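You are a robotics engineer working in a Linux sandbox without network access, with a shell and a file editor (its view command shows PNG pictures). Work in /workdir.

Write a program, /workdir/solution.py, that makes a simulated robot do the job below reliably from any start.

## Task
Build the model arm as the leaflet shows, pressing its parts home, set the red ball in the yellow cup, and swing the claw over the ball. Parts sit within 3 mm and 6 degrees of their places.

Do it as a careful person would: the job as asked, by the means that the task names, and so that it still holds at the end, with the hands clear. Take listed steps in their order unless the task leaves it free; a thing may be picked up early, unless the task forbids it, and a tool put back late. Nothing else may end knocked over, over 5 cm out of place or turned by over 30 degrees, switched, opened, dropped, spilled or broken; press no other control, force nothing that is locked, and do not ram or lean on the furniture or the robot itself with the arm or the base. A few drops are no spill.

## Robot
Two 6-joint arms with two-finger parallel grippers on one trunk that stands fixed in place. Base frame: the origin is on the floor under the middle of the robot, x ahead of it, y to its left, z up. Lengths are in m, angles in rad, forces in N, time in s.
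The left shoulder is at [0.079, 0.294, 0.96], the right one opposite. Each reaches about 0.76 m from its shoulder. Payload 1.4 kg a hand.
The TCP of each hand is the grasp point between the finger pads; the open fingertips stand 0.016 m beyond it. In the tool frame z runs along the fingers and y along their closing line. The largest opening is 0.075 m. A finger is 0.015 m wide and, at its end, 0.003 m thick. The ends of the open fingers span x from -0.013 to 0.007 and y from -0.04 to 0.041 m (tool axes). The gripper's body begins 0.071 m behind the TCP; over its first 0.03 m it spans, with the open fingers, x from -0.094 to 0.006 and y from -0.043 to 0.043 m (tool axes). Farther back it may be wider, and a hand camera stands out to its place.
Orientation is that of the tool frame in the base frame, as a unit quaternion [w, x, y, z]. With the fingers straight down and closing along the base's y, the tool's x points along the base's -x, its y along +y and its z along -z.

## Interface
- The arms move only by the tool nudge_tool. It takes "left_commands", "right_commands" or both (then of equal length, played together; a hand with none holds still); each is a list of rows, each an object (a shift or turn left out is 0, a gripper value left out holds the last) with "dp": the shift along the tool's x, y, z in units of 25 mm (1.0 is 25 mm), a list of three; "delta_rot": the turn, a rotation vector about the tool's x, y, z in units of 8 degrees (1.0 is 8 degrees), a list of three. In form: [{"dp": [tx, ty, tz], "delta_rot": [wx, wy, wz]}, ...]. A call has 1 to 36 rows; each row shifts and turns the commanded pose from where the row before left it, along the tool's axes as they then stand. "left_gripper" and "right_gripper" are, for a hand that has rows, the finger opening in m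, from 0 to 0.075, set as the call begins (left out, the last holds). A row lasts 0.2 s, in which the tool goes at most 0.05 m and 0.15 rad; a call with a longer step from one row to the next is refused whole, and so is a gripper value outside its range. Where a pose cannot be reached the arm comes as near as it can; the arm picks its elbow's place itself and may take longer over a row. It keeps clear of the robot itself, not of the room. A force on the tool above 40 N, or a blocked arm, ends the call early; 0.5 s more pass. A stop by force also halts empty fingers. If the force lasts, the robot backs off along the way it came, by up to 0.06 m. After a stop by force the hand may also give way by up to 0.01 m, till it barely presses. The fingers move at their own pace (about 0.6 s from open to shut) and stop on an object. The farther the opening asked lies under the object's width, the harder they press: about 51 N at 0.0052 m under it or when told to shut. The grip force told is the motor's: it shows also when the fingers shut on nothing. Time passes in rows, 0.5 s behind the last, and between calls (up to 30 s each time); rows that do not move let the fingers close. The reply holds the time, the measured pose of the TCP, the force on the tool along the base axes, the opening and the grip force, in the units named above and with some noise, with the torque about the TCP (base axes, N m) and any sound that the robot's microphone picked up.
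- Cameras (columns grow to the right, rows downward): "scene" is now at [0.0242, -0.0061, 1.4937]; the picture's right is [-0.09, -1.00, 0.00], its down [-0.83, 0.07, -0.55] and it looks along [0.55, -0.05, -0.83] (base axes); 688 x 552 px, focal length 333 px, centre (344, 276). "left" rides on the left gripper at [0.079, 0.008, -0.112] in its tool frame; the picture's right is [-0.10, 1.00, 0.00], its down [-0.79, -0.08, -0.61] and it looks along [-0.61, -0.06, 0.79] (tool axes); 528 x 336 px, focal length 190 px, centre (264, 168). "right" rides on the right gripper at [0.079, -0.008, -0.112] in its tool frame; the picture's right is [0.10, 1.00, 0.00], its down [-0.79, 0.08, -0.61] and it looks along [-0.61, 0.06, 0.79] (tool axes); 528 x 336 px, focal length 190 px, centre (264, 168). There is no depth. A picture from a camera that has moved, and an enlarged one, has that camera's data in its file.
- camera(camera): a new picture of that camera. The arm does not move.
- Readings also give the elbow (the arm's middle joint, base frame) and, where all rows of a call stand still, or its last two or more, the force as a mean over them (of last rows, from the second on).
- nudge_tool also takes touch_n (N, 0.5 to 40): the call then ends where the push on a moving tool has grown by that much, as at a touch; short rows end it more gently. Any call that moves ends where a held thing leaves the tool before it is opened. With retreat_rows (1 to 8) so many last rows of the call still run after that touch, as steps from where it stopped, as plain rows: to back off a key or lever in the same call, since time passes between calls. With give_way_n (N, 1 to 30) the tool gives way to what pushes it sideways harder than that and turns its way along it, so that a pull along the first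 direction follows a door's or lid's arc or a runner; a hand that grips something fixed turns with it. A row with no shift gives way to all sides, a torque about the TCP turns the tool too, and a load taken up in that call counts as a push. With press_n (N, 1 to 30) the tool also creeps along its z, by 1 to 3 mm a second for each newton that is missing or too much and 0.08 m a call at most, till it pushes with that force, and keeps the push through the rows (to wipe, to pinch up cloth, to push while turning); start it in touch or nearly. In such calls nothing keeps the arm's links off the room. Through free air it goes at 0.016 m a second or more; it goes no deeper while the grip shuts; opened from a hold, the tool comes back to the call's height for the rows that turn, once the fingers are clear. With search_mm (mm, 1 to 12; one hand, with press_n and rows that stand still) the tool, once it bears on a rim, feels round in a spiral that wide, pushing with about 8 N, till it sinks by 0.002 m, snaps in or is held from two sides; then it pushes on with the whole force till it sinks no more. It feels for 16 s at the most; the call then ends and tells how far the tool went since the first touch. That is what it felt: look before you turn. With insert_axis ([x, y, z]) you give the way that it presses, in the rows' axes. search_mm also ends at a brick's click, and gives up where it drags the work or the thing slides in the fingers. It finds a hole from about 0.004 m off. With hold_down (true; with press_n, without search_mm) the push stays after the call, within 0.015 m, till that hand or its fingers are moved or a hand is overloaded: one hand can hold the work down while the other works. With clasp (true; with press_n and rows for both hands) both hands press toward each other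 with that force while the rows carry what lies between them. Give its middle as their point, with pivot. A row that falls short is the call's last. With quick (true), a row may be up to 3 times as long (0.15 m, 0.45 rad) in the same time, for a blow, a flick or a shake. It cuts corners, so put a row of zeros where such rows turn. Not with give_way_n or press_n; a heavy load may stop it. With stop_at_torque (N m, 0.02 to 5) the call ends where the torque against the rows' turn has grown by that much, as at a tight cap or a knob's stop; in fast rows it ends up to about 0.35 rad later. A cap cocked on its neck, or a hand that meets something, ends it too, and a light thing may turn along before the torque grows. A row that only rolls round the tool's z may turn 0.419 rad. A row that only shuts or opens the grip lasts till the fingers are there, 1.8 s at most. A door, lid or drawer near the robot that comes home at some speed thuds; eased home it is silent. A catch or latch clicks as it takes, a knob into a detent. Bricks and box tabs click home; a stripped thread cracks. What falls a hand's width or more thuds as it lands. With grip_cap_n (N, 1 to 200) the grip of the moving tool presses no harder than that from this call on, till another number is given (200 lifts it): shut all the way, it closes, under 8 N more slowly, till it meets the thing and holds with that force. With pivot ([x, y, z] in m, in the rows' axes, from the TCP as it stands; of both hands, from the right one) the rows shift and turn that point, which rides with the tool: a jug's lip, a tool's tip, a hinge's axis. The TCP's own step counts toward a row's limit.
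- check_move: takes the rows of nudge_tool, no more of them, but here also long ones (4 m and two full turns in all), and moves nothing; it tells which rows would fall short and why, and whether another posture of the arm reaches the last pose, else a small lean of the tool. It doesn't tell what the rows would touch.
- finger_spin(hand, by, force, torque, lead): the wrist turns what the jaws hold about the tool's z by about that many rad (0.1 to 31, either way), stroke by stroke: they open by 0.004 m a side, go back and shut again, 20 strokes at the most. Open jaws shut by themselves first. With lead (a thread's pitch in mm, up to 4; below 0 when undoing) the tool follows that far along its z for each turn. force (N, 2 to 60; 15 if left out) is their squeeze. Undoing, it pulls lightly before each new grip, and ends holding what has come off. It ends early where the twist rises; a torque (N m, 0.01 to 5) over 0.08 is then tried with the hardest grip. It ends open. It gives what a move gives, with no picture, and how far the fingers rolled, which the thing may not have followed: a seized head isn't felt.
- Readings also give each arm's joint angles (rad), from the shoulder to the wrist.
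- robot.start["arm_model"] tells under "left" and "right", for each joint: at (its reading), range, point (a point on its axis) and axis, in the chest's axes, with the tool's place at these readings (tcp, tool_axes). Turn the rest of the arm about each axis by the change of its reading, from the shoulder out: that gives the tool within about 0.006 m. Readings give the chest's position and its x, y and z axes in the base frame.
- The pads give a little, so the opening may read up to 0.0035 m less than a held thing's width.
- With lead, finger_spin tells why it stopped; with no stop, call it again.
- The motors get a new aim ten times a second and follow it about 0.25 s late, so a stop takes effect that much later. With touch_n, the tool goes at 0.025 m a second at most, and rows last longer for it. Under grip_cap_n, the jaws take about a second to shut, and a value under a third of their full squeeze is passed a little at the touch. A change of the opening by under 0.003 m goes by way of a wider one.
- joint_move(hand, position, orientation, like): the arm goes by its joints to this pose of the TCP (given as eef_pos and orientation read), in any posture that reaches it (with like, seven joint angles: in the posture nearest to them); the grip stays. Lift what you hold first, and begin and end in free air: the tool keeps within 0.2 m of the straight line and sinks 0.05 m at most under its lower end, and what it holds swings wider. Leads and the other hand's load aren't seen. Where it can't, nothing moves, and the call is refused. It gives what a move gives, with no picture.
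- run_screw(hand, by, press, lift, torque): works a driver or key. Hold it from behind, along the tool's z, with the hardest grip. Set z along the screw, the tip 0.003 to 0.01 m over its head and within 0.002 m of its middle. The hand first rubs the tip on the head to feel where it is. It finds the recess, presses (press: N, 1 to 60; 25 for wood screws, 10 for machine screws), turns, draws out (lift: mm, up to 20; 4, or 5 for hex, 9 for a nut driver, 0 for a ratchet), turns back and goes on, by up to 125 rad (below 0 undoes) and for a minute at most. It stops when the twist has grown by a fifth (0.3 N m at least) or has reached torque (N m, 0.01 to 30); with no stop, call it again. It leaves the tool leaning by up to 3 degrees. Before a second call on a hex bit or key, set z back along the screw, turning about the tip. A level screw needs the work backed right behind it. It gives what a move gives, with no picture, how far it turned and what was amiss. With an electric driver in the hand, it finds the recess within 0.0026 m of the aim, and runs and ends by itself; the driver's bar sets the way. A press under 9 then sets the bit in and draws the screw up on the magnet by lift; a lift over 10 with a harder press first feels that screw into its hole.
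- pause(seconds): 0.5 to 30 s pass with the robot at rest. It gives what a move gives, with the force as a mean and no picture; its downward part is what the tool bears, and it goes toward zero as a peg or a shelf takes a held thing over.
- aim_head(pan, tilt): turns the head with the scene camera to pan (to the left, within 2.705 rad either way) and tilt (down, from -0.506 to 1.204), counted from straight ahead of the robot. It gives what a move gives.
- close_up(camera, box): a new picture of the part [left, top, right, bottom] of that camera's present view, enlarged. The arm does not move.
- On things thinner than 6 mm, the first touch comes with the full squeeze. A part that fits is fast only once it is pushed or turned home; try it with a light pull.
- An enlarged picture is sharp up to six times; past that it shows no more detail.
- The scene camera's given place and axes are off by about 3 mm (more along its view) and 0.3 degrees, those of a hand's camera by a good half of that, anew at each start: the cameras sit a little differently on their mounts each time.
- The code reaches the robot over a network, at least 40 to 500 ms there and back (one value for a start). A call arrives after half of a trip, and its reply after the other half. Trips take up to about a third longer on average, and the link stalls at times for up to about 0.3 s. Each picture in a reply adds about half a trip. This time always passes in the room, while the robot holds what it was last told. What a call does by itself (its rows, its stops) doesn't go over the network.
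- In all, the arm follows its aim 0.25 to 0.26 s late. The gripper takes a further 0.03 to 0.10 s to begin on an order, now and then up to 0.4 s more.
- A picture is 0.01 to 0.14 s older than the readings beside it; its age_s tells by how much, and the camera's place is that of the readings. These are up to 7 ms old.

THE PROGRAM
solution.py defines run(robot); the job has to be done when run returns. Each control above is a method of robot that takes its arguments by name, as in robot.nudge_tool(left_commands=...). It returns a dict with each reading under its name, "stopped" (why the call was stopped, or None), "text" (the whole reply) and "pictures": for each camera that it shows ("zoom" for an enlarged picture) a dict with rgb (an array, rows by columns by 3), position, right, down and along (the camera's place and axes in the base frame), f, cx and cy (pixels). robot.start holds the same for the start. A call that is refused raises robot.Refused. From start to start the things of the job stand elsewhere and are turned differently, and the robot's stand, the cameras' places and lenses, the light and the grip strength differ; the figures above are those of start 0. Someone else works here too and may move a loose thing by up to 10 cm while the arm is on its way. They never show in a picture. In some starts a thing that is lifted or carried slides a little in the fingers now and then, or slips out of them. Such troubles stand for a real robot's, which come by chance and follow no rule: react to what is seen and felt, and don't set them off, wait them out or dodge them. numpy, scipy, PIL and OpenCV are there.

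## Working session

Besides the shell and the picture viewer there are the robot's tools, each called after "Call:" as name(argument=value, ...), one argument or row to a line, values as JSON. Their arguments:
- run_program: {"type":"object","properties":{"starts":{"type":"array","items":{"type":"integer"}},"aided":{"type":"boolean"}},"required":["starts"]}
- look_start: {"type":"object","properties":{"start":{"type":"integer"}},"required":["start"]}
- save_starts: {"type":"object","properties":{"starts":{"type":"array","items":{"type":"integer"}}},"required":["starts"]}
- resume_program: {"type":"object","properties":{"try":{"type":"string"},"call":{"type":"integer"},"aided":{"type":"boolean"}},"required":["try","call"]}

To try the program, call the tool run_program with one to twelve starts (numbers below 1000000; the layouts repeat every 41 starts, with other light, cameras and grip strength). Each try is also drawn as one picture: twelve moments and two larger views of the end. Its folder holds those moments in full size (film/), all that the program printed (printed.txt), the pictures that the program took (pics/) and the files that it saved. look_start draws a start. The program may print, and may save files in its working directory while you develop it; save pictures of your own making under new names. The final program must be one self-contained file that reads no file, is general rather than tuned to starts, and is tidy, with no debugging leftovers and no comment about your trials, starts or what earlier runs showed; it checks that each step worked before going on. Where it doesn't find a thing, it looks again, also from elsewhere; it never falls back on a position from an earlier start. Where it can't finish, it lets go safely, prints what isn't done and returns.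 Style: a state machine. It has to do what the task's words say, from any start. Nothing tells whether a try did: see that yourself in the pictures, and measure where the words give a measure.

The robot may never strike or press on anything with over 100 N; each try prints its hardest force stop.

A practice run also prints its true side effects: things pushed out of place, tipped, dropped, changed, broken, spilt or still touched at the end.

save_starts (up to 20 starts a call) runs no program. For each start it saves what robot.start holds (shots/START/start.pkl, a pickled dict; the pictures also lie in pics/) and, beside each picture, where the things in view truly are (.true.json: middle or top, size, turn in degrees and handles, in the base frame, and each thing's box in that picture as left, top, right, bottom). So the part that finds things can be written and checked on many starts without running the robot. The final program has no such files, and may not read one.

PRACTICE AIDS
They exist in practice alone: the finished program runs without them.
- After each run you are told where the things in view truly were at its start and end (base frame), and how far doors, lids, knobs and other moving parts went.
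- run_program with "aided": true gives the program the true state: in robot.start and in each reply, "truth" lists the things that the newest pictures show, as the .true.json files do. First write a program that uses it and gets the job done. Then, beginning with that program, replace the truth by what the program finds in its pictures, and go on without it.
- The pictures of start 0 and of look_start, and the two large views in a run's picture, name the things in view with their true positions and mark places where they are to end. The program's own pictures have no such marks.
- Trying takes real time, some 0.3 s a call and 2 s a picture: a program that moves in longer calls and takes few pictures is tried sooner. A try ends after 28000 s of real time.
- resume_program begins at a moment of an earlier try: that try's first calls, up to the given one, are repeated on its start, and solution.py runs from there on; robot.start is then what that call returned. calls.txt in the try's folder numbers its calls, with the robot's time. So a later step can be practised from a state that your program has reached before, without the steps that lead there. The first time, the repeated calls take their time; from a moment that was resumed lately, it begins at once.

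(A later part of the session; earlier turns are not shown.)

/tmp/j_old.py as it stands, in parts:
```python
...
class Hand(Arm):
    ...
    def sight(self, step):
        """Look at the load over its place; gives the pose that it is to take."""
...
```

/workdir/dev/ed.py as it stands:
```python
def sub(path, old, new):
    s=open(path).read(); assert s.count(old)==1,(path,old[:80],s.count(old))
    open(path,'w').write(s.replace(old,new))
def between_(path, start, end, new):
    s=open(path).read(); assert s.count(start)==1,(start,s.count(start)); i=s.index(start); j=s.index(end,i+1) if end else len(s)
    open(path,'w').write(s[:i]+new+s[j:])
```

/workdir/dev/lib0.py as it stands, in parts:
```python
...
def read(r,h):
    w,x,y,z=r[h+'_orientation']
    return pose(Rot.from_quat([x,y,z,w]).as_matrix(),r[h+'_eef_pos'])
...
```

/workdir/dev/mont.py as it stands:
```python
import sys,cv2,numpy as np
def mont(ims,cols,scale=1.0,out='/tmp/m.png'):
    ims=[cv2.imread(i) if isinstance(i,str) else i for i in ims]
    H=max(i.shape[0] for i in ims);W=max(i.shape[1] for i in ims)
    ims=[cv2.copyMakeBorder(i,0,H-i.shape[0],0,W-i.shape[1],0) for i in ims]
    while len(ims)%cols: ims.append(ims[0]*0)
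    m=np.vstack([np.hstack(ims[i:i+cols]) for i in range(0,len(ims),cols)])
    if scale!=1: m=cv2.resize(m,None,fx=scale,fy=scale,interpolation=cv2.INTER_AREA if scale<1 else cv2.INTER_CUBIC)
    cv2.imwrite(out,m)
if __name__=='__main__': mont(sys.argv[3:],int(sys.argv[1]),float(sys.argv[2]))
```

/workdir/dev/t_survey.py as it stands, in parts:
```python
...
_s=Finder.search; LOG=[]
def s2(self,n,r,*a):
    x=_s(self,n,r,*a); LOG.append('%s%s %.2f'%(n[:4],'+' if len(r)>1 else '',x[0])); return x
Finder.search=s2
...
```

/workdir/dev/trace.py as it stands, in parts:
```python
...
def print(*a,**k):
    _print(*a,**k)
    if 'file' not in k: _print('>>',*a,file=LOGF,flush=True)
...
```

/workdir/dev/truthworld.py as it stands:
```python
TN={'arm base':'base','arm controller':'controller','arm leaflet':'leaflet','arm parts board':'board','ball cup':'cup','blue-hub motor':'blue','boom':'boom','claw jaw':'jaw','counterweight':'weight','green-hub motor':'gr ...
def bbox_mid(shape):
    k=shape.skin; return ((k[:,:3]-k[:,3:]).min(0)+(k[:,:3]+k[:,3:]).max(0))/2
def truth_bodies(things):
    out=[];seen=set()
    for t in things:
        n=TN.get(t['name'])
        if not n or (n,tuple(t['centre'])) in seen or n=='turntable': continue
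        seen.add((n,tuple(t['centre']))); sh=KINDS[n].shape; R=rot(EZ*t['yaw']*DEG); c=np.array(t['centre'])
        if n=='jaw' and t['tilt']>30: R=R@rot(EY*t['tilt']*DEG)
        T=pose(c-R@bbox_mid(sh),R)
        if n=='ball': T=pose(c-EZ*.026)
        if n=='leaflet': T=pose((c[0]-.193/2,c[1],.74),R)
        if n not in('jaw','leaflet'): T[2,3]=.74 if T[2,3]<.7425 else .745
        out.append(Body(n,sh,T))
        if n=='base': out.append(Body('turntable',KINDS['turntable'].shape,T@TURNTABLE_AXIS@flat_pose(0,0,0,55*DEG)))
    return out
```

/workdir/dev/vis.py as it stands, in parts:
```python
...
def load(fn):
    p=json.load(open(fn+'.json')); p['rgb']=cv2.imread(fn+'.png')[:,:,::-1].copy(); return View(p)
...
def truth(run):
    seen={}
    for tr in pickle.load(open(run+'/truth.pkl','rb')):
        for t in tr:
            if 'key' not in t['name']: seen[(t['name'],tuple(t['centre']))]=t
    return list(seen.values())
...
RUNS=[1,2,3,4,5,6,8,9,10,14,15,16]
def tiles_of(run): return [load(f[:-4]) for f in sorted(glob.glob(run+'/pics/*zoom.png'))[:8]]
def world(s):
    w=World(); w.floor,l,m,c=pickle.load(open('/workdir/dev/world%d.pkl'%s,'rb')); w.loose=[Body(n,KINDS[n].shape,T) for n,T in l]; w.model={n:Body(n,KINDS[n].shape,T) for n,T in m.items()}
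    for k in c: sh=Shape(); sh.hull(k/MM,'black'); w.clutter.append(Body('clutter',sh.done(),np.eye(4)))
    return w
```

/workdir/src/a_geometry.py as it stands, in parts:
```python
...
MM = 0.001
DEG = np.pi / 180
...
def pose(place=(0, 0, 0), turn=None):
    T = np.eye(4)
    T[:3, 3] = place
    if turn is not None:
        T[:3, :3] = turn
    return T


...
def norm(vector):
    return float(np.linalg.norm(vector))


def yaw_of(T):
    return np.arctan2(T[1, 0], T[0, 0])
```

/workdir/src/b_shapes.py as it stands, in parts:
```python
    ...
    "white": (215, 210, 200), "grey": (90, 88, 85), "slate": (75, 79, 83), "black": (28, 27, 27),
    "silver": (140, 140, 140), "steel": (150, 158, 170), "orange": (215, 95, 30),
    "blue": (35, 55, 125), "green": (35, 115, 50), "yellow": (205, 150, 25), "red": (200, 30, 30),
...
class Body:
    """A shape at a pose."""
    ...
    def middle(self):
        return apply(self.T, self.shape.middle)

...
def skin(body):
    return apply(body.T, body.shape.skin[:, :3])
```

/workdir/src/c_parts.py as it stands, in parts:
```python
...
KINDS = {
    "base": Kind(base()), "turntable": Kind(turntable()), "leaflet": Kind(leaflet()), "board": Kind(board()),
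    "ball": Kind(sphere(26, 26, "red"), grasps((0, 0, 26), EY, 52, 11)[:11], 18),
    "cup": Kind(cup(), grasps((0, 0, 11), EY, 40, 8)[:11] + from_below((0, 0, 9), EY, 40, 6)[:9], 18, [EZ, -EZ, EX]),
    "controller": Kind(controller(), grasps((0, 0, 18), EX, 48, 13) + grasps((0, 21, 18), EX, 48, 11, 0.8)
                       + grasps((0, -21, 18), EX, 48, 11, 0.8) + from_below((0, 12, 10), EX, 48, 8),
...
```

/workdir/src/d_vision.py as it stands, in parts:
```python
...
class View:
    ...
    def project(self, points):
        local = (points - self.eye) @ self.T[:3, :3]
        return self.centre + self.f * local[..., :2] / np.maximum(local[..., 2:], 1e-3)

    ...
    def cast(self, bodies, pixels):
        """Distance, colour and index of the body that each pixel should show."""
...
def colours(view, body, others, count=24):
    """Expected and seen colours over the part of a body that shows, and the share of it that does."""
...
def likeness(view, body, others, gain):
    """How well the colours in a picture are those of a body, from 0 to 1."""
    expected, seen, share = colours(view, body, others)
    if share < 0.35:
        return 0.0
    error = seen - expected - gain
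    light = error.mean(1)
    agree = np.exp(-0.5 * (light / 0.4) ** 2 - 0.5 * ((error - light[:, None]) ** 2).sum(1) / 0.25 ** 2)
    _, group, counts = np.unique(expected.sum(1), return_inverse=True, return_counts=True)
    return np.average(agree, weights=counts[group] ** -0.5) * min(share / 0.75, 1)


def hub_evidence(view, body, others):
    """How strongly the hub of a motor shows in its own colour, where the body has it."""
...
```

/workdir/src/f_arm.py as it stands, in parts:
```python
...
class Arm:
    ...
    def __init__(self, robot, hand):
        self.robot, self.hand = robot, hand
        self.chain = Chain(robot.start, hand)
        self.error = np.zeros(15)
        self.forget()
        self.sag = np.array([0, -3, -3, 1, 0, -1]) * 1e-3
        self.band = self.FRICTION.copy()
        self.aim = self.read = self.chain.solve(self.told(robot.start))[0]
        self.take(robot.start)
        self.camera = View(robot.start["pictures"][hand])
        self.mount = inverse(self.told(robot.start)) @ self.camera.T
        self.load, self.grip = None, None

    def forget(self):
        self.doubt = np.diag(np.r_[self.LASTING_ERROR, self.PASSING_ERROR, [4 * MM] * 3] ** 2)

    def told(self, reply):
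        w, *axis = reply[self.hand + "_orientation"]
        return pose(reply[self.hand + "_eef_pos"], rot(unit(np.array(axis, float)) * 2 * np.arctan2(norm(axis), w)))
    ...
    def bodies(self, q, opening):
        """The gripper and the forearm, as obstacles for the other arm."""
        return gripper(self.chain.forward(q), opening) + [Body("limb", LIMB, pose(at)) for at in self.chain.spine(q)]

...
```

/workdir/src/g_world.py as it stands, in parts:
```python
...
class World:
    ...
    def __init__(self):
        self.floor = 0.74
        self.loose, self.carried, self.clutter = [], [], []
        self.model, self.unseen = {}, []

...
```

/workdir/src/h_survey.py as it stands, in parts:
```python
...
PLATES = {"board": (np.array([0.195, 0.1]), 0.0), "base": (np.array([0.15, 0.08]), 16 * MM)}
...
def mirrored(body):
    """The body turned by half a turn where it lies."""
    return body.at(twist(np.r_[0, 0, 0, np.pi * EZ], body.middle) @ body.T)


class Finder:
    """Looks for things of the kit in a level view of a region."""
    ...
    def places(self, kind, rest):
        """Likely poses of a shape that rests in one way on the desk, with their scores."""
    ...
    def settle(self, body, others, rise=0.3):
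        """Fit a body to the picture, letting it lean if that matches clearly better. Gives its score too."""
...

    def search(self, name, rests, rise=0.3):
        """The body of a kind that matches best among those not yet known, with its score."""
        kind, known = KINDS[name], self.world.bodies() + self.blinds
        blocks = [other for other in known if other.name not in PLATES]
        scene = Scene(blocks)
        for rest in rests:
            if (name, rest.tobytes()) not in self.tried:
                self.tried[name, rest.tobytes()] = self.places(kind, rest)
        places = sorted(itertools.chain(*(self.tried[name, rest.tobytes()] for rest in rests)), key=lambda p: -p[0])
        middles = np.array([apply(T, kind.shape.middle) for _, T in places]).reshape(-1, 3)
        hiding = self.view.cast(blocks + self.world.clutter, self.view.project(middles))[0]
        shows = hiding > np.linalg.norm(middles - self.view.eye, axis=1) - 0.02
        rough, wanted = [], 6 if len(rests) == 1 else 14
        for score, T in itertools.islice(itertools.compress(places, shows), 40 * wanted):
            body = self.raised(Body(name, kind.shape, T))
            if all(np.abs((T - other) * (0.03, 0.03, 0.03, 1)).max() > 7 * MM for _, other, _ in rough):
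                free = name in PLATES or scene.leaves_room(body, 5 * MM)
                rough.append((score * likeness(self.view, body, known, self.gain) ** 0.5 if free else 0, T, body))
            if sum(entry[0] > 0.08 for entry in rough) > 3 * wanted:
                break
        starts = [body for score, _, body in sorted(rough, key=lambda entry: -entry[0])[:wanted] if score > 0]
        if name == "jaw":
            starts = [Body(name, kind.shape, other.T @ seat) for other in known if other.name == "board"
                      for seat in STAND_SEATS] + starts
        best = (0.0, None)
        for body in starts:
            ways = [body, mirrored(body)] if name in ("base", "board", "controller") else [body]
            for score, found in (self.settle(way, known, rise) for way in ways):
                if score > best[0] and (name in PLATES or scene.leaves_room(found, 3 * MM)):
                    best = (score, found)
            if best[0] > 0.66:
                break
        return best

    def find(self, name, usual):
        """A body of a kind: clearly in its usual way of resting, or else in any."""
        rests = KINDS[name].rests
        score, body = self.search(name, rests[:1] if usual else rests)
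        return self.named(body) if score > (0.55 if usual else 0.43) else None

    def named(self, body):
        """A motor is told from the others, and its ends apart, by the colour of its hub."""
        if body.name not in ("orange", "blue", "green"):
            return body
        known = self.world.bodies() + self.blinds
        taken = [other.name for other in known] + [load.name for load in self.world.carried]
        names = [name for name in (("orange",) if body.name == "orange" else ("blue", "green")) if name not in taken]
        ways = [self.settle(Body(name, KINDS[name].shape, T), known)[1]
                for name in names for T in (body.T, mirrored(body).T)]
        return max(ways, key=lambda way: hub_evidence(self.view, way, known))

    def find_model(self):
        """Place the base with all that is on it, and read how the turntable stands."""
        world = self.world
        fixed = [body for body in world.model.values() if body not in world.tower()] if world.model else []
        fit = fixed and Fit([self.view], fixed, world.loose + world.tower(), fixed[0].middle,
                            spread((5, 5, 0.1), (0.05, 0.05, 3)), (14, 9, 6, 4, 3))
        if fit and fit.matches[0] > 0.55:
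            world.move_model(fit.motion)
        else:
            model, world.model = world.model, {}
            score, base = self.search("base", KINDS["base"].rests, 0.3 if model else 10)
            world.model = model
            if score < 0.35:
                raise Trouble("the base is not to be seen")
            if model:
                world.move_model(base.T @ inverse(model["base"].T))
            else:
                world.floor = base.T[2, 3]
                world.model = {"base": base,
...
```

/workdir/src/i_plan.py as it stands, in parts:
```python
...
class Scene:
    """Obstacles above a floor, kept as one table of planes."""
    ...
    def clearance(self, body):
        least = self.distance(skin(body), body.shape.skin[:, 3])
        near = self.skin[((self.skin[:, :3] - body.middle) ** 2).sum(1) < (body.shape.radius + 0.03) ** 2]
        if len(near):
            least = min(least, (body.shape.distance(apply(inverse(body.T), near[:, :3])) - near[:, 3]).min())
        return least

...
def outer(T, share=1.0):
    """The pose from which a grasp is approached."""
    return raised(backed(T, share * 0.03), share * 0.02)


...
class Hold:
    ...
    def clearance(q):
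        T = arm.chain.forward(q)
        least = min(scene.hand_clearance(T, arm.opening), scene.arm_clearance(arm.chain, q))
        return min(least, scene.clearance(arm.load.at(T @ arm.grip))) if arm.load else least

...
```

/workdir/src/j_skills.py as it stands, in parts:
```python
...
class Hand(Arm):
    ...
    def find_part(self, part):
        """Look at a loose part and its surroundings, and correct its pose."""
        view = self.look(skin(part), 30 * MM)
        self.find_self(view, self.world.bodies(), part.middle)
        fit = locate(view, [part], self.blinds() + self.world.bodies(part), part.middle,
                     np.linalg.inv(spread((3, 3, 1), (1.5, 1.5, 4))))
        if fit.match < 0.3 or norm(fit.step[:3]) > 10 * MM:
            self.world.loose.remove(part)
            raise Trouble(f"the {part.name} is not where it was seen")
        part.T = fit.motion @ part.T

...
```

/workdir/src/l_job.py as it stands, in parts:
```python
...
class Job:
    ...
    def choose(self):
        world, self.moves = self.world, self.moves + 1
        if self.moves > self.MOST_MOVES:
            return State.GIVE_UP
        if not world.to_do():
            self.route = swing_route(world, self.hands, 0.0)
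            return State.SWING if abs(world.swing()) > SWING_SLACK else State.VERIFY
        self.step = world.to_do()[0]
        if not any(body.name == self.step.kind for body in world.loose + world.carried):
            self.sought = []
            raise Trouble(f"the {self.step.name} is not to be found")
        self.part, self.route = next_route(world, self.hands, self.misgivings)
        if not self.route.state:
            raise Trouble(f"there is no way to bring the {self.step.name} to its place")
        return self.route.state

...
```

View /tmp/m.png

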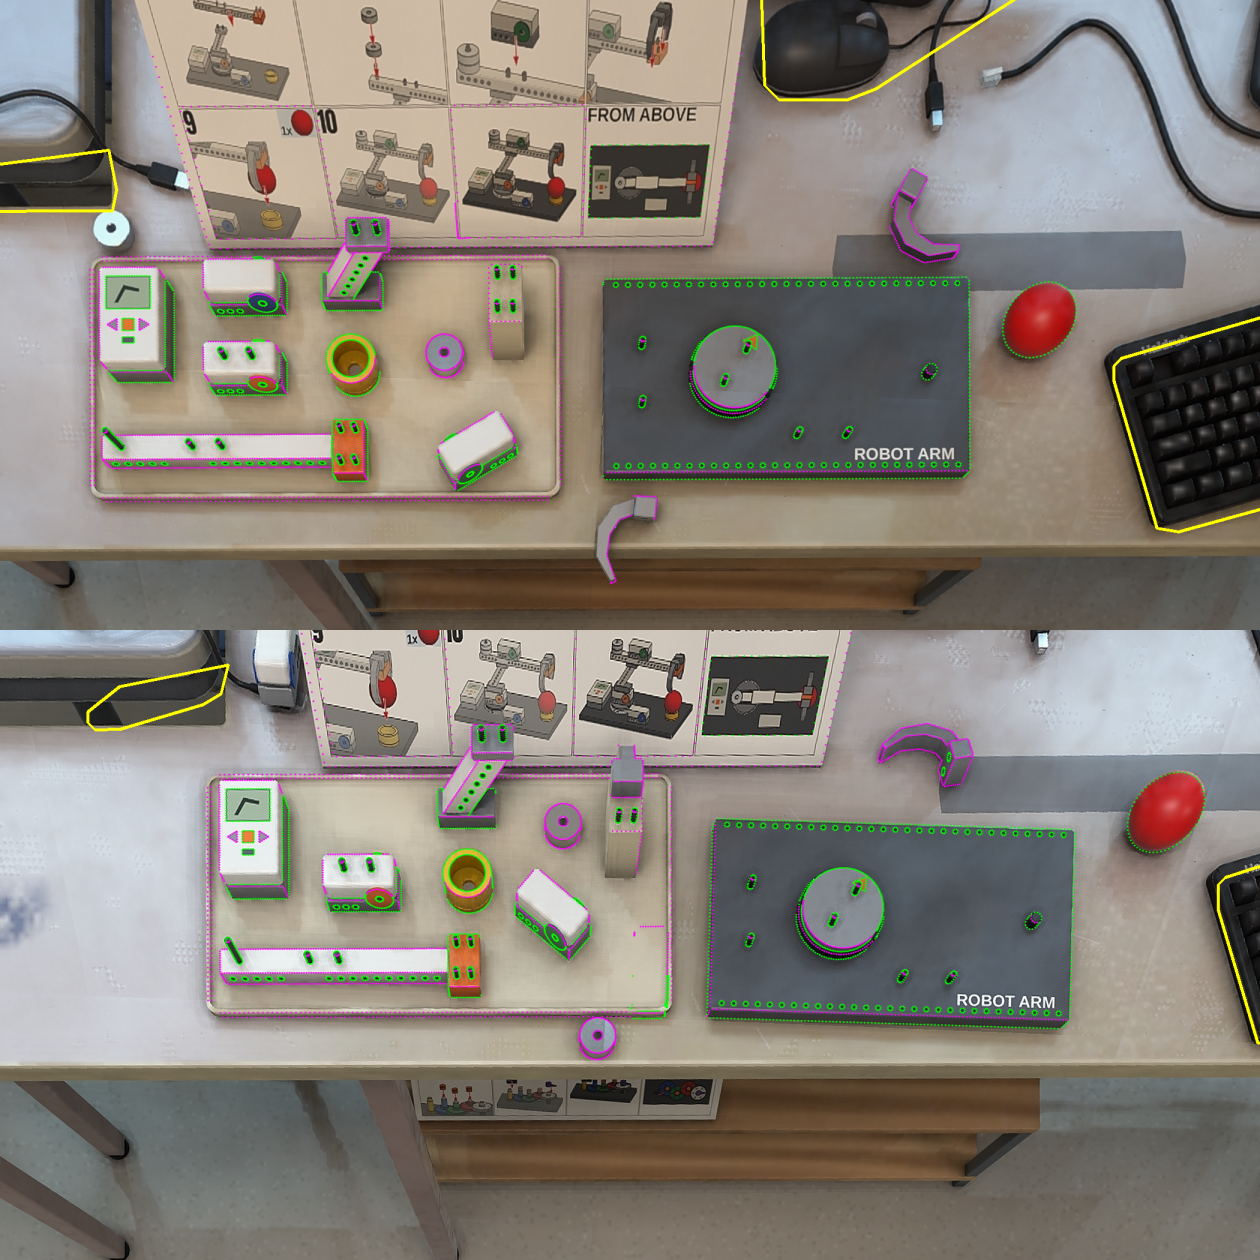

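```bash
cd /workdir && grep -h "find_part " runs/01[56]*/log.txt | grep fit# | awk '{print $3,$(NF-1)}' | sort | awk '{a[$1]=a[$1]" "substr($2,4)} END{for(k in a)print k,a[k]}'; cat > /tmp/t.py <<'P'
exec(open('dev/vis.py').read()); exec(open('dev/truthworld.py').read())
for s in RUNS:
    w=world(s); r='runs/009_start%d'%s; F=Finder(tiles_of(r),w,(.24,.76,-.66,.44)); out=[]
    ws=[b for b in w.loose if b.name=='weight']
    if s==5: ws.append(Body('weight',KINDS['weight'].shape,pose((.566,.356,w.floor))))
    for b in ws:
        o=w.bodies(b); sc,f=F.settle(b,o); e,se,_=colours(F.view,f,o)
        out.append('%.2f l%.2f %s'%(sc,likeness(F.view,f,o,F.gain),(np.median(se-e,0)-F.gain).round(2)))
    print(s,out,'%.3f'%w.floor,[(b.name,round(F.settle(b,w.bodies(b))[0],2),round(hub_evidence(F.view,b,w.bodies(b)),2)) for b in w.loose if b.name in('blue','green','orange')])
P
python3 /tmp/t.py
```

```text
orange  68 68 77 81 81 85 90
weight  65 66 69 69 73 74 81 88 90 93 93
boom  83 89 91 92 93 93 94 94 95 96 96 97 97 98
ball  80 92 00
strut  64 64 67 67 68 68 79 85 86
jaw  81 81 84 84 88 91
cup  78 78 79 79 79 80 87 91 93 94
controller  85 89 92 93 93 93
green  90 92 93
blue  80 81 82 83 86 88 88 92 94 96
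1 ['0.73 l0.65 [-0.11 -0.16 -0.33]', '0.64 l0.61 [ 0.11  0.01 -0.2 ]'] 0.737 [('orange', np.float64(0.79), np.float64(7.47)), ('blue', np.float64(0.79), np.float64(6.07)), ('green', np.float64(0.73), np.float64(1.96))]
2 ['0.77 l0.66 [0.24 0.2  0.06]', '0.65 l0.55 [ 0.23  0.11 -0.1 ]'] 0.726 [('orange', np.float64(0.74), np.float64(7.52)), ('green', np.float64(0.74), np.float64(3.11)), ('blue', np.float64(0.45), np.float64(0.02))]
3 ['0.76 l0.68 [-0.03 -0.1  -0.24]', '0.82 l0.73 [ 0.03 -0.02 -0.13]'] 0.738 [('orange', np.float64(0.77), np.float64(6.57)), ('blue', np.float64(0.76), np.float64(5.42)), ('green', np.float64(0.76), np.float64(3.43))]
4 ['0.73 l0.76 [0.13 0.12 0.01]', '0.69 l0.74 [0.17 0.15 0.03]'] 0.739 [('orange', np.float64(0.8), np.float64(7.51)), ('green', np.float64(0.8), np.float64(4.98)), ('blue', np.float64(0.82), np.float64(2.33))]
5 ['0.65 l0.62 [0.31 0.25 0.12]', '0.49 l0.26 [0.62 0.44 0.15]', '0.50 l0.33 [0.71 0.76 0.6 ]'] 0.736 [('orange', np.float64(0.68), np.float64(6.93)), ('blue', np.float64(0.68), np.float64(5.55)), ('green', np.float64(0.65), np.float64(2.33))]
6 ['0.67 l0.66 [ 0.07 -0.02 -0.19]', '0.75 l0.59 [0.29 0.41 0.38]'] 0.738 [('orange', np.float64(0.79), np.float64(6.92)), ('blue', np.float64(0.79), np.float64(6.37)), ('green', np.float64(0.77), np.float64(3.75))]
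8 ['0.84 l0.71 [0.23 0.2  0.07]', '0.75 l0.65 [0.31 0.34 0.26]'] 0.741 [('orange', np.float64(0.75), np.float64(7.2)), ('green', np.float64(0.81), np.float64(2.22)), ('blue', np.float64(0.78), np.float64(6.34))]
9 ['0.79 l0.72 [0.22 0.18 0.03]', '0.81 l0.73 [0.26 0.27 0.16]'] 0.738 [('orange', np.float64(0.69), np.float64(7.08)), ('green', np.float64(0.66), np.float64(3.86)), ('blue', np.float64(0.71), np.float64(6.43))]
10 ['0.79 l0.76 [ 0.11  0.05 -0.05]', '0.68 l0.66 [-0.31 -0.21 -0.17]'] 0.738 [('orange', np.float64(0.75), np.float64(6.55)), ('green', np.float64(0.78), np.float64(4.7)), ('blue', np.float64(0.77), np.float64(6.73))]
14 ['0.73 l0.68 [0.22 0.18 0.05]', '0.81 l0.71 [ 0.16  0.11 -0.03]'] 0.739 [('orange', np.float64(0.72), np.float64(7.1)), ('green', np.float64(0.75), np.float64(1.72)), ('blue', np.float64(0.74), np.float64(5.79))]
15 ['0.73 l0.62 [ 0.24  0.15 -0.05]', '0.72 l0.66 [ 0.08  0.   -0.19]'] 0.739 [('orange', np.float64(0.71), np.float64(7.07)), ('blue', np.float64(0.76), np.float64(6.29)), ('green', np.float64(0.74), np.float64(5.01))]
16 ['0.72 l0.62 [0.27 0.38 0.36]', '0.66 l0.64 [ 0.18  0.09 -0.1 ]'] 0.744 [('orange', np.float64(0.72), np.float64(6.97)), ('blue', np.float64(0.75), np.float64(5.32)), ('green', np.float64(0.7), np.float64(3.76))]
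```

```bash
cd /workdir && python3 - <<'P'
exec(open('dev/ed.py').read())
sub('src/b_shapes.py','"steel": (150, 158, 170)','"steel": (180, 185, 178)')
sub('src/d_vision.py','''    light = error.mean(1)
    agree = np.exp(-0.5 * (light / 0.4) ** 2''','''    light, shine = error.mean(1), 0.65 if body.name == "weight" else 0.4
    agree = np.exp(-0.5 * (light / shine) ** 2''')
h='src/h_survey.py'
sub(h,'''            for score, found in (self.settle(way, known, rise) for way in ways):
''','''            for score, found in (self.settle(way, known, rise) for way in ways):
                score *= self.credit(found)
''')
sub(h,'''    def search(self, name''','''    def credit(self, body):
        """Less is believed of a find in front of the leaflet's drawings, or where a closer look showed none."""
        leaflets = [other for other in self.world.loose if other.name == "leaflet"]
        drawn = (self.view.cast(leaflets, self.view.project(skin(body)))[2] >= 0).mean()
        refuted = any(norm(body.middle - place) < 15 * MM for place in self.world.refuted)
        return (1 - 0.25 * drawn ** 2) * (0.72 if refuted else 1)

    def search(self, name''')
between_(h,'    def find(self, name, usual):','    def find_model(','''    def find(self, name, usual):
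        """A body of a kind: clearly in its usual way of resting, or else in any."""
        rests = KINDS[name].rests
        for _ in range(3):
            score, body = self.search(name, rests[:1] if usual else rests)
            if score < (0.55 if usual else 0.43):
                break
            if name not in ("orange", "blue", "green"):
                return body
            evidence, body = self.named(body)
            if evidence > 0.4 or score > 0.58:
                return body
            self.world.refuted.append(body.middle)
        return None

    def named(self, body):
        """A motor is told from the others, and its ends apart, by the colour of its hub."""
        known = self.world.bodies() + self.blinds
        taken = [other.name for other in known] + [load.name for load in self.world.carried]
        names = [name for name in (("orange",) if body.name == "orange" else ("blue", "green")) if name not in taken]
        ways = [self.settle(Body(name, KINDS[name].shape, T), known)[1]
                for name in names for T in (body.T, mirrored(body).T)]
        return max(((hub_evidence(self.view, way, known), way) for way in ways), key=lambda pair: pair[0])

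''')
sub('src/g_world.py','self.model, self.unseen = {}, []','self.model, self.unseen, self.refuted = {}, [], []')
sub('src/j_skills.py','''        if fit.match < 0.3 or norm(fit.step[:3]) > 10 * MM:
            self.world.loose.remove(part)
''','''        if fit.match < 0.42 or norm(fit.step[:3]) > 10 * MM:
            self.world.loose.remove(part)
            self.world.refuted.append(part.middle)
''')
sub('src/l_job.py','''            self.sought = []
''','''            self.sought, world.refuted = [], []
''')
f='src/f_arm.py'
sub(f,'''        self.error = np.zeros(15)
''','''        self.error, self.sight = np.zeros(15), np.array(robot.start["pictures"]["scene"]["along"])
''')
sub(f,'''    def forget(self):
        self.doubt = np.diag(np.r_[self.LASTING_ERROR, self.PASSING_ERROR, [4 * MM] * 3] ** 2)
''','''    def forget(self):
        """The head, by which things are placed, errs most along its line of sight."""
        self.doubt = np.diag(np.r_[self.LASTING_ERROR, self.PASSING_ERROR, [3.5 * MM] * 3] ** 2)
        self.doubt[12:, 12:] += np.outer(self.sight, self.sight) * (8 * MM) ** 2
''')
P
./mk.sh && (python3 dev/t_survey.py 1 2 3 4 5 6 > /tmp/a.txt 2>&1 & python3 dev/t_survey.py 8 9 10 14 15 16 > /tmp/b.txt 2>&1; wait; cat /tmp/a.txt /tmp/b.txt)
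```

```text
1 22s missing [] BAD [] tt 55.0 3 [] again 1s
2 34s missing ['blue'] BAD ['blue'] tt 54.8 3 ['blue 0.52', 'blue+ 0.48', 'blue+ 0.38'] again 4s
3 19s missing [] BAD [] tt 54.9 3 [] again 1s
4 18s missing [] BAD [] tt 55.1 4 [] again 1s
5 34s missing [] BAD [] tt 55.1 4 ['jaw 0.50'] again 1s
6 32s missing ['jaw'] BAD ['jaw'] tt 55.0 4 ['jaw 0.30', 'jaw+ 0.41'] again 3s
8 20s missing [] BAD [] tt 55.1 3 [] again 1s
9 20s missing [] BAD [] tt 54.9 3 [] again 1s
10 40s missing [] BAD [] tt 54.9 2 ['jaw 0.36'] again 1s
14 17s missing [] BAD [] tt 55.0 4 [] again 1s
15 16s missing [] BAD [] tt 55.1 4 [] again 1s
16 15s missing [] BAD [] tt 55.0 3 [] again 1s
```

```bash
cd /workdir && cat > /tmp/t.py <<'P'
exec(open('dev/vis.py').read()); exec(open('dev/truthworld.py').read())
ims=[]
for s,n in ((2,'blue-hub motor'),(6,'claw jaw')):
    w=world(s); r='runs/009_start%d'%s; F=Finder(tiles_of(r),w,(.24,.76,-.66,.44))
    for t in truth(r):
        if t['name']==n:
            print(t); p=F.view.project(np.array(t['centre'])+(w.floor-.74)*np.array([-.4,-.2,1])).astype(int); a=np.maximum(p-110,0)
            ims.append(cv2.resize(F.view.rgb[a[1]:a[1]+220,a[0]:a[0]+220,::-1],None,fx=2,fy=2,interpolation=cv2.INTER_CUBIC))
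cv2.imwrite('/tmp/m.png',np.hstack(ims[:3]))
P
python3 /tmp/t.py
```

```text
{'name': 'blue-hub motor', 'centre': [0.724, 0.21, 0.763], 'size': [0.06, 0.028, 0.032], 'yaw': 178.0, 'tilt': 13, 'foot_top_z': [0.74, 0.785]}
{'name': 'claw jaw', 'centre': [0.556, -0.326, 0.751], 'size': [0.024, 0.046, 0.067], 'yaw': -121.0, 'tilt': 89, 'foot_top_z': [0.734, 0.767]}
{'name': 'claw jaw', 'centre': [0.518, -0.086, 0.757], 'size': [0.024, 0.046, 0.067], 'yaw': -167.0, 'tilt': 61, 'foot_top_z': [0.72, 0.793]}
```

View /tmp/m.png

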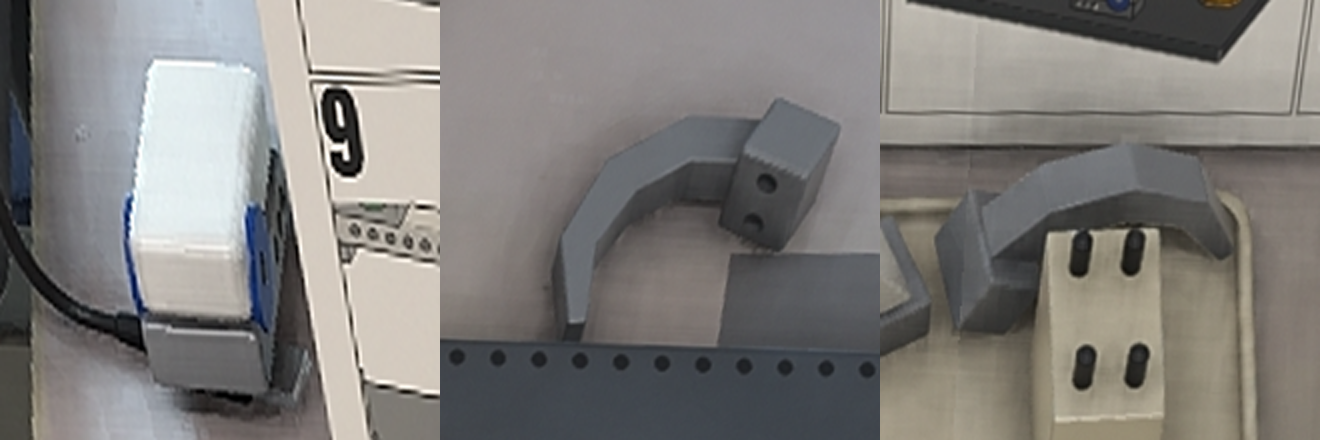

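```bash
cd /workdir && cat > /tmp/t.py <<'P'
exec(open('dev/vis.py').read()); exec(open('dev/truthworld.py').read())
w=world(2); r='runs/009_start2'; F=Finder(tiles_of(r),w,(.24,.76,-.66,.44)); K=KINDS['blue']; known=w.bodies(); sc=Scene([b for b in known if b.name not in PLATES])
for rest in K.rests:
    pl=sorted(F.places(K,rest),key=lambda p:-p[0])
    for i,(s,T) in enumerate(pl):
        b=Body('blue',K.shape,T)
        if norm(b.middle[:2]-(.729,.214))<.02:
            s2,f=F.settle(b,known); print(rest[2,:3].round(2),i,'%.2f'%s,(b.middle*1000).round(),'yaw %.0f'%(yaw_of(T)/DEG),'clear %.1f'%(sc.clearance(b)*1000),'like %.2f'%likeness(F.view,b,known,F.gain),'settle %.2f'%s2,'%.1f'%(sc.clearance(f)*1000),'hub',round(hub_evidence(F.view,f,known),2))
P
python3 /tmp/t.py; (LIM=8 python3 dev/t_plan.py 1 3 4 5 6 > /tmp/a.txt 2>&1 & LIM=8 python3 dev/t_plan.py 8 9 10 14 15 16 > /tmp/b.txt 2>&1; wait; cat /tmp/a.txt /tmp/b.txt)
```

```text
[0. 0. 1.] 101 0.30 [735. 216. 741.] yaw -174 clear 27.1 like 0.55 settle 0.53 26.5 hub 4.06
[0. 0. 1.] 127 0.29 [728. 220. 741.] yaw -174 clear 22.2 like 0.58 settle 0.26 22.9 hub 2.34
[0. 0. 1.] 135 0.28 [742. 216. 741.] yaw 6 clear 32.6 like 0.59 settle 0.29 27.8 hub 0.16
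[0. 0. 1.] 300 0.24 [722. 228. 741.] yaw 72 clear 22.1 like 0.53 settle 0.23 23.2 hub 0.11
[0. 0. 1.] 325 0.24 [728. 228. 741.] yaw 84 clear 31.3 like 0.52 settle 0.33 35.4 hub 0.35
[0. 0. 1.] 695 0.18 [735. 229. 741.] yaw 84 clear 37.8 like 0.48 settle 0.34 37.6 hub 0.32
[0. 1. 0.] 460 0.20 [721. 213. 741.] yaw -174 clear 15.8 like 0.41 settle 0.11 15.8 hub 0.23
[0. 1. 0.] 473 0.19 [729. 215. 741.] yaw -174 clear 21.6 like 0.39 settle 0.11 20.7 hub 0.0
[0. 1. 0.] 649 0.18 [719. 223. 741.] yaw 78 clear 19.7 like 0.40 settle 0.13 21.0 hub 0.87
[0. 1. 0.] 964 0.16 [748. 215. 741.] yaw -168 clear 37.7 like 0.39 settle 0.09 37.2 hub 0.23
[ 0. -1.  0.] 755 0.17 [729. 215. 741.] yaw 6 clear 21.6 like 0.41 settle 0.21 23.9 hub 0.1
[ 0. -1.  0.] 865 0.16 [721. 213. 741.] yaw 6 clear 15.8 like 0.42 settle 0.06 15.7 hub 0.23
[ 0. -1.  0.] 907 0.16 [738. 216. 741.] yaw 6 clear 28.8 like 0.40 settle 0.09 26.3 hub 0.12
[ 0. -1.  0.] 982 0.16 [716. 219. 741.] yaw -108 clear 15.0 like 0.48 settle 0.11 14.9 hub 1.74
[ 0. -1.  0.] 1077 0.15 [714. 210. 741.] yaw 6 clear 10.0 like 0.44 settle 0.11 7.3 hub 1.05
[0.24 0.   0.97] 24 0.37 [724. 214. 748.] yaw 0 clear 18.8 like 0.55 settle 0.31 22.3 hub 0.36
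[0.24 0.   0.97] 154 0.28 [740. 214. 748.] yaw 0 clear 28.8 like 0.59 settle 0.31 21.4 hub 0.16
[0.24 0.   0.97] 240 0.26 [712. 217. 748.] yaw -168 clear 14.7 like 0.55 settle 0.25 14.0 hub 1.87
[0.24 0.   0.97] 423 0.22 [715. 226. 748.] yaw 60 clear 18.7 like 0.54 settle 0.29 22.3 hub 0.09
[-0.24  0.    0.97] 34 0.34 [726. 216. 748.] yaw 180 clear 20.4 like 0.57 settle 0.25 20.1 hub 1.94
[-0.24  0.    0.97] 109 0.29 [743. 217. 748.] yaw -6 clear 30.5 like 0.47 settle 0.22 31.6 hub 0.19
[-0.24  0.    0.97] 160 0.28 [735. 216. 748.] yaw 180 clear 24.1 like 0.58 settle 0.36 25.5 hub 3.62
[-0.24  0.    0.97] 267 0.26 [710. 216. 748.] yaw 12 clear 13.6 like 0.53 settle 0.24 15.1 hub 2.64
[-0.24  0.    0.97] 381 0.23 [723. 228. 748.] yaw 72 clear 22.4 like 0.54 settle 0.31 20.9 hub 0.3
[-0.24  0.    0.97] 419 0.23 [714. 226. 748.] yaw 60 clear 19.4 like 0.54 settle 0.17 23.3 hub 0.05
[-0.24  0.    0.97] 680 0.18 [735. 231. 748.] yaw 96 clear 35.8 like 0.43 settle 0.17 37.3 hub 0.43
[-0.24  0.    0.97] 694 0.18 [720. 203. 748.] yaw 156 clear 17.1 like 0.47 settle 0.29 21.7 hub 1.77
[0.   0.24 0.97] 215 0.29 [726. 215. 744.] yaw -174 clear 19.6 like 0.56 settle 0.27 20.4 hub 2.31
[0.   0.24 0.97] 536 0.24 [723. 228. 744.] yaw 84 clear 28.1 like 0.50 settle 0.22 27.8 hub 0.39
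[ 0.   -0.24  0.97] 114 0.32 [739. 225. 744.] yaw -174 clear 30.5 like 0.60 settle 0.54 25.6 hub 4.04
[ 0.   -0.24  0.97] 119 0.31 [733. 223. 744.] yaw -174 clear 26.4 like 0.63 settle 0.54 24.2 hub 4.04
[ 0.   -0.24  0.97] 136 0.31 [725. 213. 744.] yaw 6 clear 18.3 like 0.52 settle 0.36 21.5 hub 0.14
[ 0.   -0.24  0.97] 137 0.31 [722. 213. 744.] yaw 6 clear 17.1 like 0.52 settle 0.34 25.4 hub 0.27
[ 0.   -0.24  0.97] 189 0.30 [720. 220. 744.] yaw -168 clear 16.9 like 0.50 settle 0.27 19.3 hub 0.92
[ 0.   -0.24  0.97] 208 0.29 [717. 228. 744.] yaw 72 clear 20.3 like 0.52 settle 0.21 21.4 hub 0.1
[ 0.   -0.24  0.97] 230 0.29 [733. 215. 744.] yaw 6 clear 23.5 like 0.54 settle 0.34 22.1 hub 0.15
[ 0.  0. -1.] 241 0.24 [738. 212. 743.] yaw 6 clear 27.5 like 0.22 settle 0.21 23.7 hub 0.09
[ 0.  0. -1.] 322 0.23 [738. 219. 743.] yaw -6 clear 26.3 like 0.20 settle 0.17 27.7 hub 0.09
[ 0.  0. -1.] 700 0.18 [723. 226. 743.] yaw 78 clear 23.5 like 0.29 settle 0.13 20.7 hub 0.11
== start 1
13.5 boom PICK:jaw R(531,-275,13)t21/g30 c0.4 STAG:jaw R(517,-45,18)t21/g30 c0.4 PICK L(429,142,5)t0/g38 c0.2 STAG L(450,65,5)t0/g38 c0.2 PICK R(450,65,5)t20/g38 c0.4 MOUN R(497,-407,135)t20/g38 c0.1 73s
9.5 left jaw PICK L(517,-45,18)t18/g24 c0.9 HAND L(460,70,160)t36/g18 c0.0 R(460,70,160)t61/g42 c0.0 MOUN R(568,-291,151)t30/g42 c1.2 18s
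9.1 right ja PICK L(410,-91,18)t18/g24 c0.7 HAND L(470,0,130)t55/g18 c0.0 R(470,0,130)t46/g42 c0.0 MOUN R(588,-307,151)t30/g42 c1.7 8s
total 156s
== start 3
total 77s
== start 4
9.5 boom PICK L(475,246,5)t40/g38 c0.5 HAND L(473,70,160)t44/g32 c0.0 R(473,70,160)t37/g38 c0.0 MOUN R(487,-273,135)t40/g38 c0.2 10s
total 85s
== start 5
13.9 boom PICK:jaw R(589,-311,13)t31/g30 c0.5 STAG:jaw R(494,148,18)t31/g30 c0.6 PICK L(380,291,4)t40/g38 c1.8 MOUN L(461,-171,135)t40/g38 c0.5 31s
8.5 left jaw PICK L(320,-83,24)t22/g24 c0.5 HAND L(393,70,160)t48/g18 c0.0 R(393,70,160)t44/g42 c0.0 MOUN R(580,-237,151)t30/g42 c1.7 14s
8.5 right ja PICK L(494,148,18)t11/g24 c0.5 HAND L(393,70,160)t36/g18 c0.0 R(393,70,160)t55/g42 c0.0 MOUN R(565,-259,151)t30/g42 c1.2 5s
total 75s
== start 6
14.6 boom PICK:jaw R(559,-349,13)t12/g30L c2.1 STAG:jaw R(401,88,18)t10/g30 c0.2 PICK L(359,180,5)t10/g38 c0.4 STAG L(463,60,5)t10/g38 c0.4 PICK R(463,60,5)t20/g38 c0.4 MOUN R(467,-270,135)t20/g38 c0.1 33s
8.9 left jaw PICK L(401,88,18)t11/g24 c0.5 HAND L(356,0,220)t49/g18 c0.0 R(356,0,220)t46/g42 c0.0 MOUN R(583,-341,151)t40/g42 c1.4 8s
99.0 right ja missing 0s
total 79s
== start 8
10.1 left jaw PICK L(370,-16,13)t5/g24L c1.7 HAND L(395,0,220)t49/g18 c0.0 R(395,0,220)t46/g42 c0.0 MOUN R(603,-251,151)t40/g42 c1.4 12s
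inf right ja NONE 1s
total 157s
== start 9
9.9 left jaw PICK L(494,103,18)t11/g28 c1.2 HAND L(447,70,160)t55/g22 c0.0 R(447,70,160)t47/g42 c0.0 MOUN R(637,-191,151)t50/g42 c1.4 10s
inf right ja NONE 1s
total 105s
== start 10
inf upper co NONE 1s
Traceback (most recent call last):
  File "/workdir/dev/t_plan.py", line 15, in <module>
    h=route.holds[-1]; out+=' %s%s %s'%(route.state.name[:4],'' if part.name==st.kind else ':'+part.name,' '.join(map(desc,route.holds)))
                                                                   ^^^^^^^^^
AttributeError: 'NoneType' object has no attribute 'name'
```

```bash
cd /workdir && python3 - <<'P'
exec(open('dev/ed.py').read())
h='src/h_survey.py'
sub(h,'def search(self, name, rests, rise=0.3):','def search(self, name, rests, wanted=6, rise=0.3):')
sub(h,'''        rough, wanted = [], 6 if len(rests) == 1 else 14
''','''        rough = []
''')
sub(h,'KINDS["base"].rests, 0.3 if model else 10)','KINDS["base"].rests, rise=0.3 if model else 10)')
between_(h,'    def find(self, name, usual):','    def named(','''    def find(self, name, usual):
        """A body of a kind: clearly in its usual way of resting, or else in any, with growing effort."""
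        rests = KINDS[name].rests
        for wanted, enough in ((6, 0.55),) if usual else ((14, 0.56), (70, 0.43), (70, 0.43)):
            score, body = self.search(name, rests[:1] if usual else rests, wanted)
            if score >= enough and name not in ("orange", "blue", "green"):
                return body
            if score >= enough:
                evidence, body = self.named(body)
                if evidence > 0.4 or score > 0.58:
                    return body
                self.world.refuted.append(body.middle)
            elif enough < 0.5:
                break
        return None

''')
P
sed -i 's/def s2(self,n,r,\*a):/def s2(self,n,r,*a,**k):/; s/x=_s(self,n,r,\*a)/x=_s(self,n,r,*a,**k)/' dev/t_survey.py; python3 dev/t_survey.py 2 6 5 10 > /tmp/a.txt 2>&1 & cat dev/t_why.py; wait; cat /tmp/a.txt
```

```text
exec(open('dev/vis.py').read())
class R: pass
def setup(s,upto):
    r=R(); r.start=pickle.load(open('shots/%d/start.pkl'%s,'rb')); w=world(s); arms=[Arm(r,h) for h in('left','right')]
    for st in STEPS[:upto]:
        parts=sorted([b for b in w.loose if b.name==st.kind],key=lambda b:b.T[0,3])
        if parts: part=parts[0]; w.loose.remove(part); part.T=w.seat(st); w.model[st.name]=part
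    return w,arms
def why(w,arms,part,st,T,picking,fits=False):
    ro=Router(w,arms,part,st,{}); cl=[c for c in ro.clasps if c[1].fits or not fits]; out=''
    H=ro.holds(cl,T,picking)
    for a in arms:
        n=sum(any(reach_cost(a.chain,Hold.tool(T@t,g.T,l))<np.inf and Hold.tool(T@t,g.T,l)[2,2]<-.4 for t in ro.kind.turns for l in ((0,-12,12) if picking else (0,))) for b,g in cl if b is a)
        c=[h.cost for (b,g),h in H.items() if b is a]; out+=' %s reach %d ok %d best %.1f'%(a.hand[0],n,len(c),min(c+[99]))
    return out
if __name__=='__main__':
  for a in sys.argv[1:]:
    s,k=map(int,a.split(':')); st=STEPS[k]; w,arms=setup(s,k); part=sorted([b for b in w.loose if b.name==st.kind],key=lambda b:b.T[0,3])[0]
    print(a,st.name,(part.middle*1000).round(),'pick',why(w,arms,part,st,part.T,True),'| seat',(w.seat(st)[:2,3]*1000).round(),why(w,arms,part,st,w.seat(st),False,True),end=' ')
    w,arms=setup(s,0); part=min([b for b in w.loose if b.name==st.kind],key=lambda b:norm(b.middle-part.middle)); print('| early',why(w,arms,part,st,part.T,True),flush=True)
2 40s missing ['blue'] BAD ['blue'] tt 54.8 3 ['blue 0.52', 'blue+ 0.48', 'blue+ 0.55', 'blue+ 0.39'] again 8s
6 37s missing [] BAD ['jaw'] tt 55.0 4 ['jaw 0.30', 'jaw+ 0.41', 'jaw+ 0.47'] again 1s
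5 35s missing [] BAD [] tt 55.1 4 ['jaw 0.50'] again 1s
10 35s missing [] BAD [] tt 54.9 2 ['jaw 0.36'] again 1s
```

```bash
cd /workdir && cat > /tmp/t.py <<'P'
exec(open('dev/vis.py').read()); exec(open('dev/truthworld.py').read())
w=world(2); r='runs/009_start2'; F=Finder(tiles_of(r),w,(.24,.76,-.66,.44))
_s=Finder.settle
def s(self,b,o,*a):
    x=_s(self,b,o,*a)
    if x[0]>.4: print('  %.2f'%x[0],b.name,(x[1].middle*1000).round(),x[1].T[2,:3].round(2),'hub %.1f'%hub_evidence(self.view,x[1],o),'credit %.2f'%self.credit(x[1]))
    return x
Finder.settle=s
print(F.find('blue',False),w.refuted)
w=world(6); print([(b.middle*1000).round() for b in w.loose if b.name=='jaw'])
P
python3 /tmp/t.py; python3 dev/t_why.py 8:10 9:10 10:7
```

```text
  0.43 blue [680. -14. 740.] [-0.14 -0.02  0.99] hub 0.0 credit 0.77
  0.49 blue [469. -90. 749.] [-0.24  0.07  0.97] hub 0.0 credit 1.00
  0.43 blue [680. -14. 740.] [-0.14 -0.02  0.99] hub 0.0 credit 0.77
  0.49 blue [469. -90. 749.] [-0.24  0.07  0.97] hub 0.0 credit 1.00
  0.46 blue [466. -90. 754.] [-0.22  0.06  0.97] hub 0.0 credit 1.00
  0.40 blue [451. 122. 748.] [ 0.08 -0.34  0.94] hub 0.2 credit 1.00
  0.40 blue [451. 105. 748.] [ 0.04 -0.36  0.93] hub 0.2 credit 1.00
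  0.48 blue [679.  87. 740.] [-0.14  0.01  0.99] hub 0.0 credit 0.77
  0.45 blue [673.  89. 741.] [-0.  0.  1.] hub 0.0 credit 0.80
  0.49 blue [469. -90. 749.] [-0.24  0.07  0.97] hub 0.0 credit 1.00
  0.50 blue [469. -90. 749.] [-0.01 -0.06  1.  ] hub 0.0 credit 1.00
  0.43 blue [680. -14. 740.] [-0.14 -0.02  0.99] hub 0.0 credit 0.77
  0.49 blue [469. -90. 749.] [-0.24  0.07  0.97] hub 0.0 credit 0.72
  0.46 blue [466. -90. 754.] [-0.22  0.06  0.97] hub 0.0 credit 0.72
  0.40 blue [451. 122. 748.] [ 0.08 -0.34  0.94] hub 0.2 credit 1.00
  0.40 blue [451. 105. 748.] [ 0.04 -0.36  0.93] hub 0.2 credit 1.00
  0.48 blue [679.  87. 740.] [-0.14  0.01  0.99] hub 0.0 credit 0.77
  0.45 blue [673.  89. 741.] [-0.  0.  1.] hub 0.0 credit 0.80
None [array([ 0.47, -0.09,  0.75])]
[array([ 552., -327.,  749.]), array([530.,  60., 755.])]
8:10 right jaw [ 655. -206.  751.] pick  l reach 0 ok 0 best 99.0 r reach 5 ok 0 best 99.0 | seat [ 589. -272.]  l reach 0 ok 0 best 99.0 r reach 3 ok 3 best 1.4 | early  l reach 0 ok 0 best 99.0 r reach 5 ok 2 best 2.9
9:10 right jaw [ 658. -186.  749.] pick  l reach 0 ok 0 best 99.0 r reach 4 ok 0 best 99.0 | seat [ 622. -213.]  l reach 0 ok 0 best 99.0 r reach 3 ok 3 best 1.5 | early  l reach 0 ok 0 best 99.0 r reach 4 ok 2 best 2.2
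10:7 upper counterweight [ 707. -404.  743.] pick  l reach 0 ok 0 best 99.0 r reach 2 ok 0 best 99.0 | seat [ 517. -303.]  l reach 0 ok 0 best 99.0 r reach 10 ok 10 best 0.0 | early  l reach 0 ok 0 best 99.0 r reach 2 ok 0 best 99.0
```

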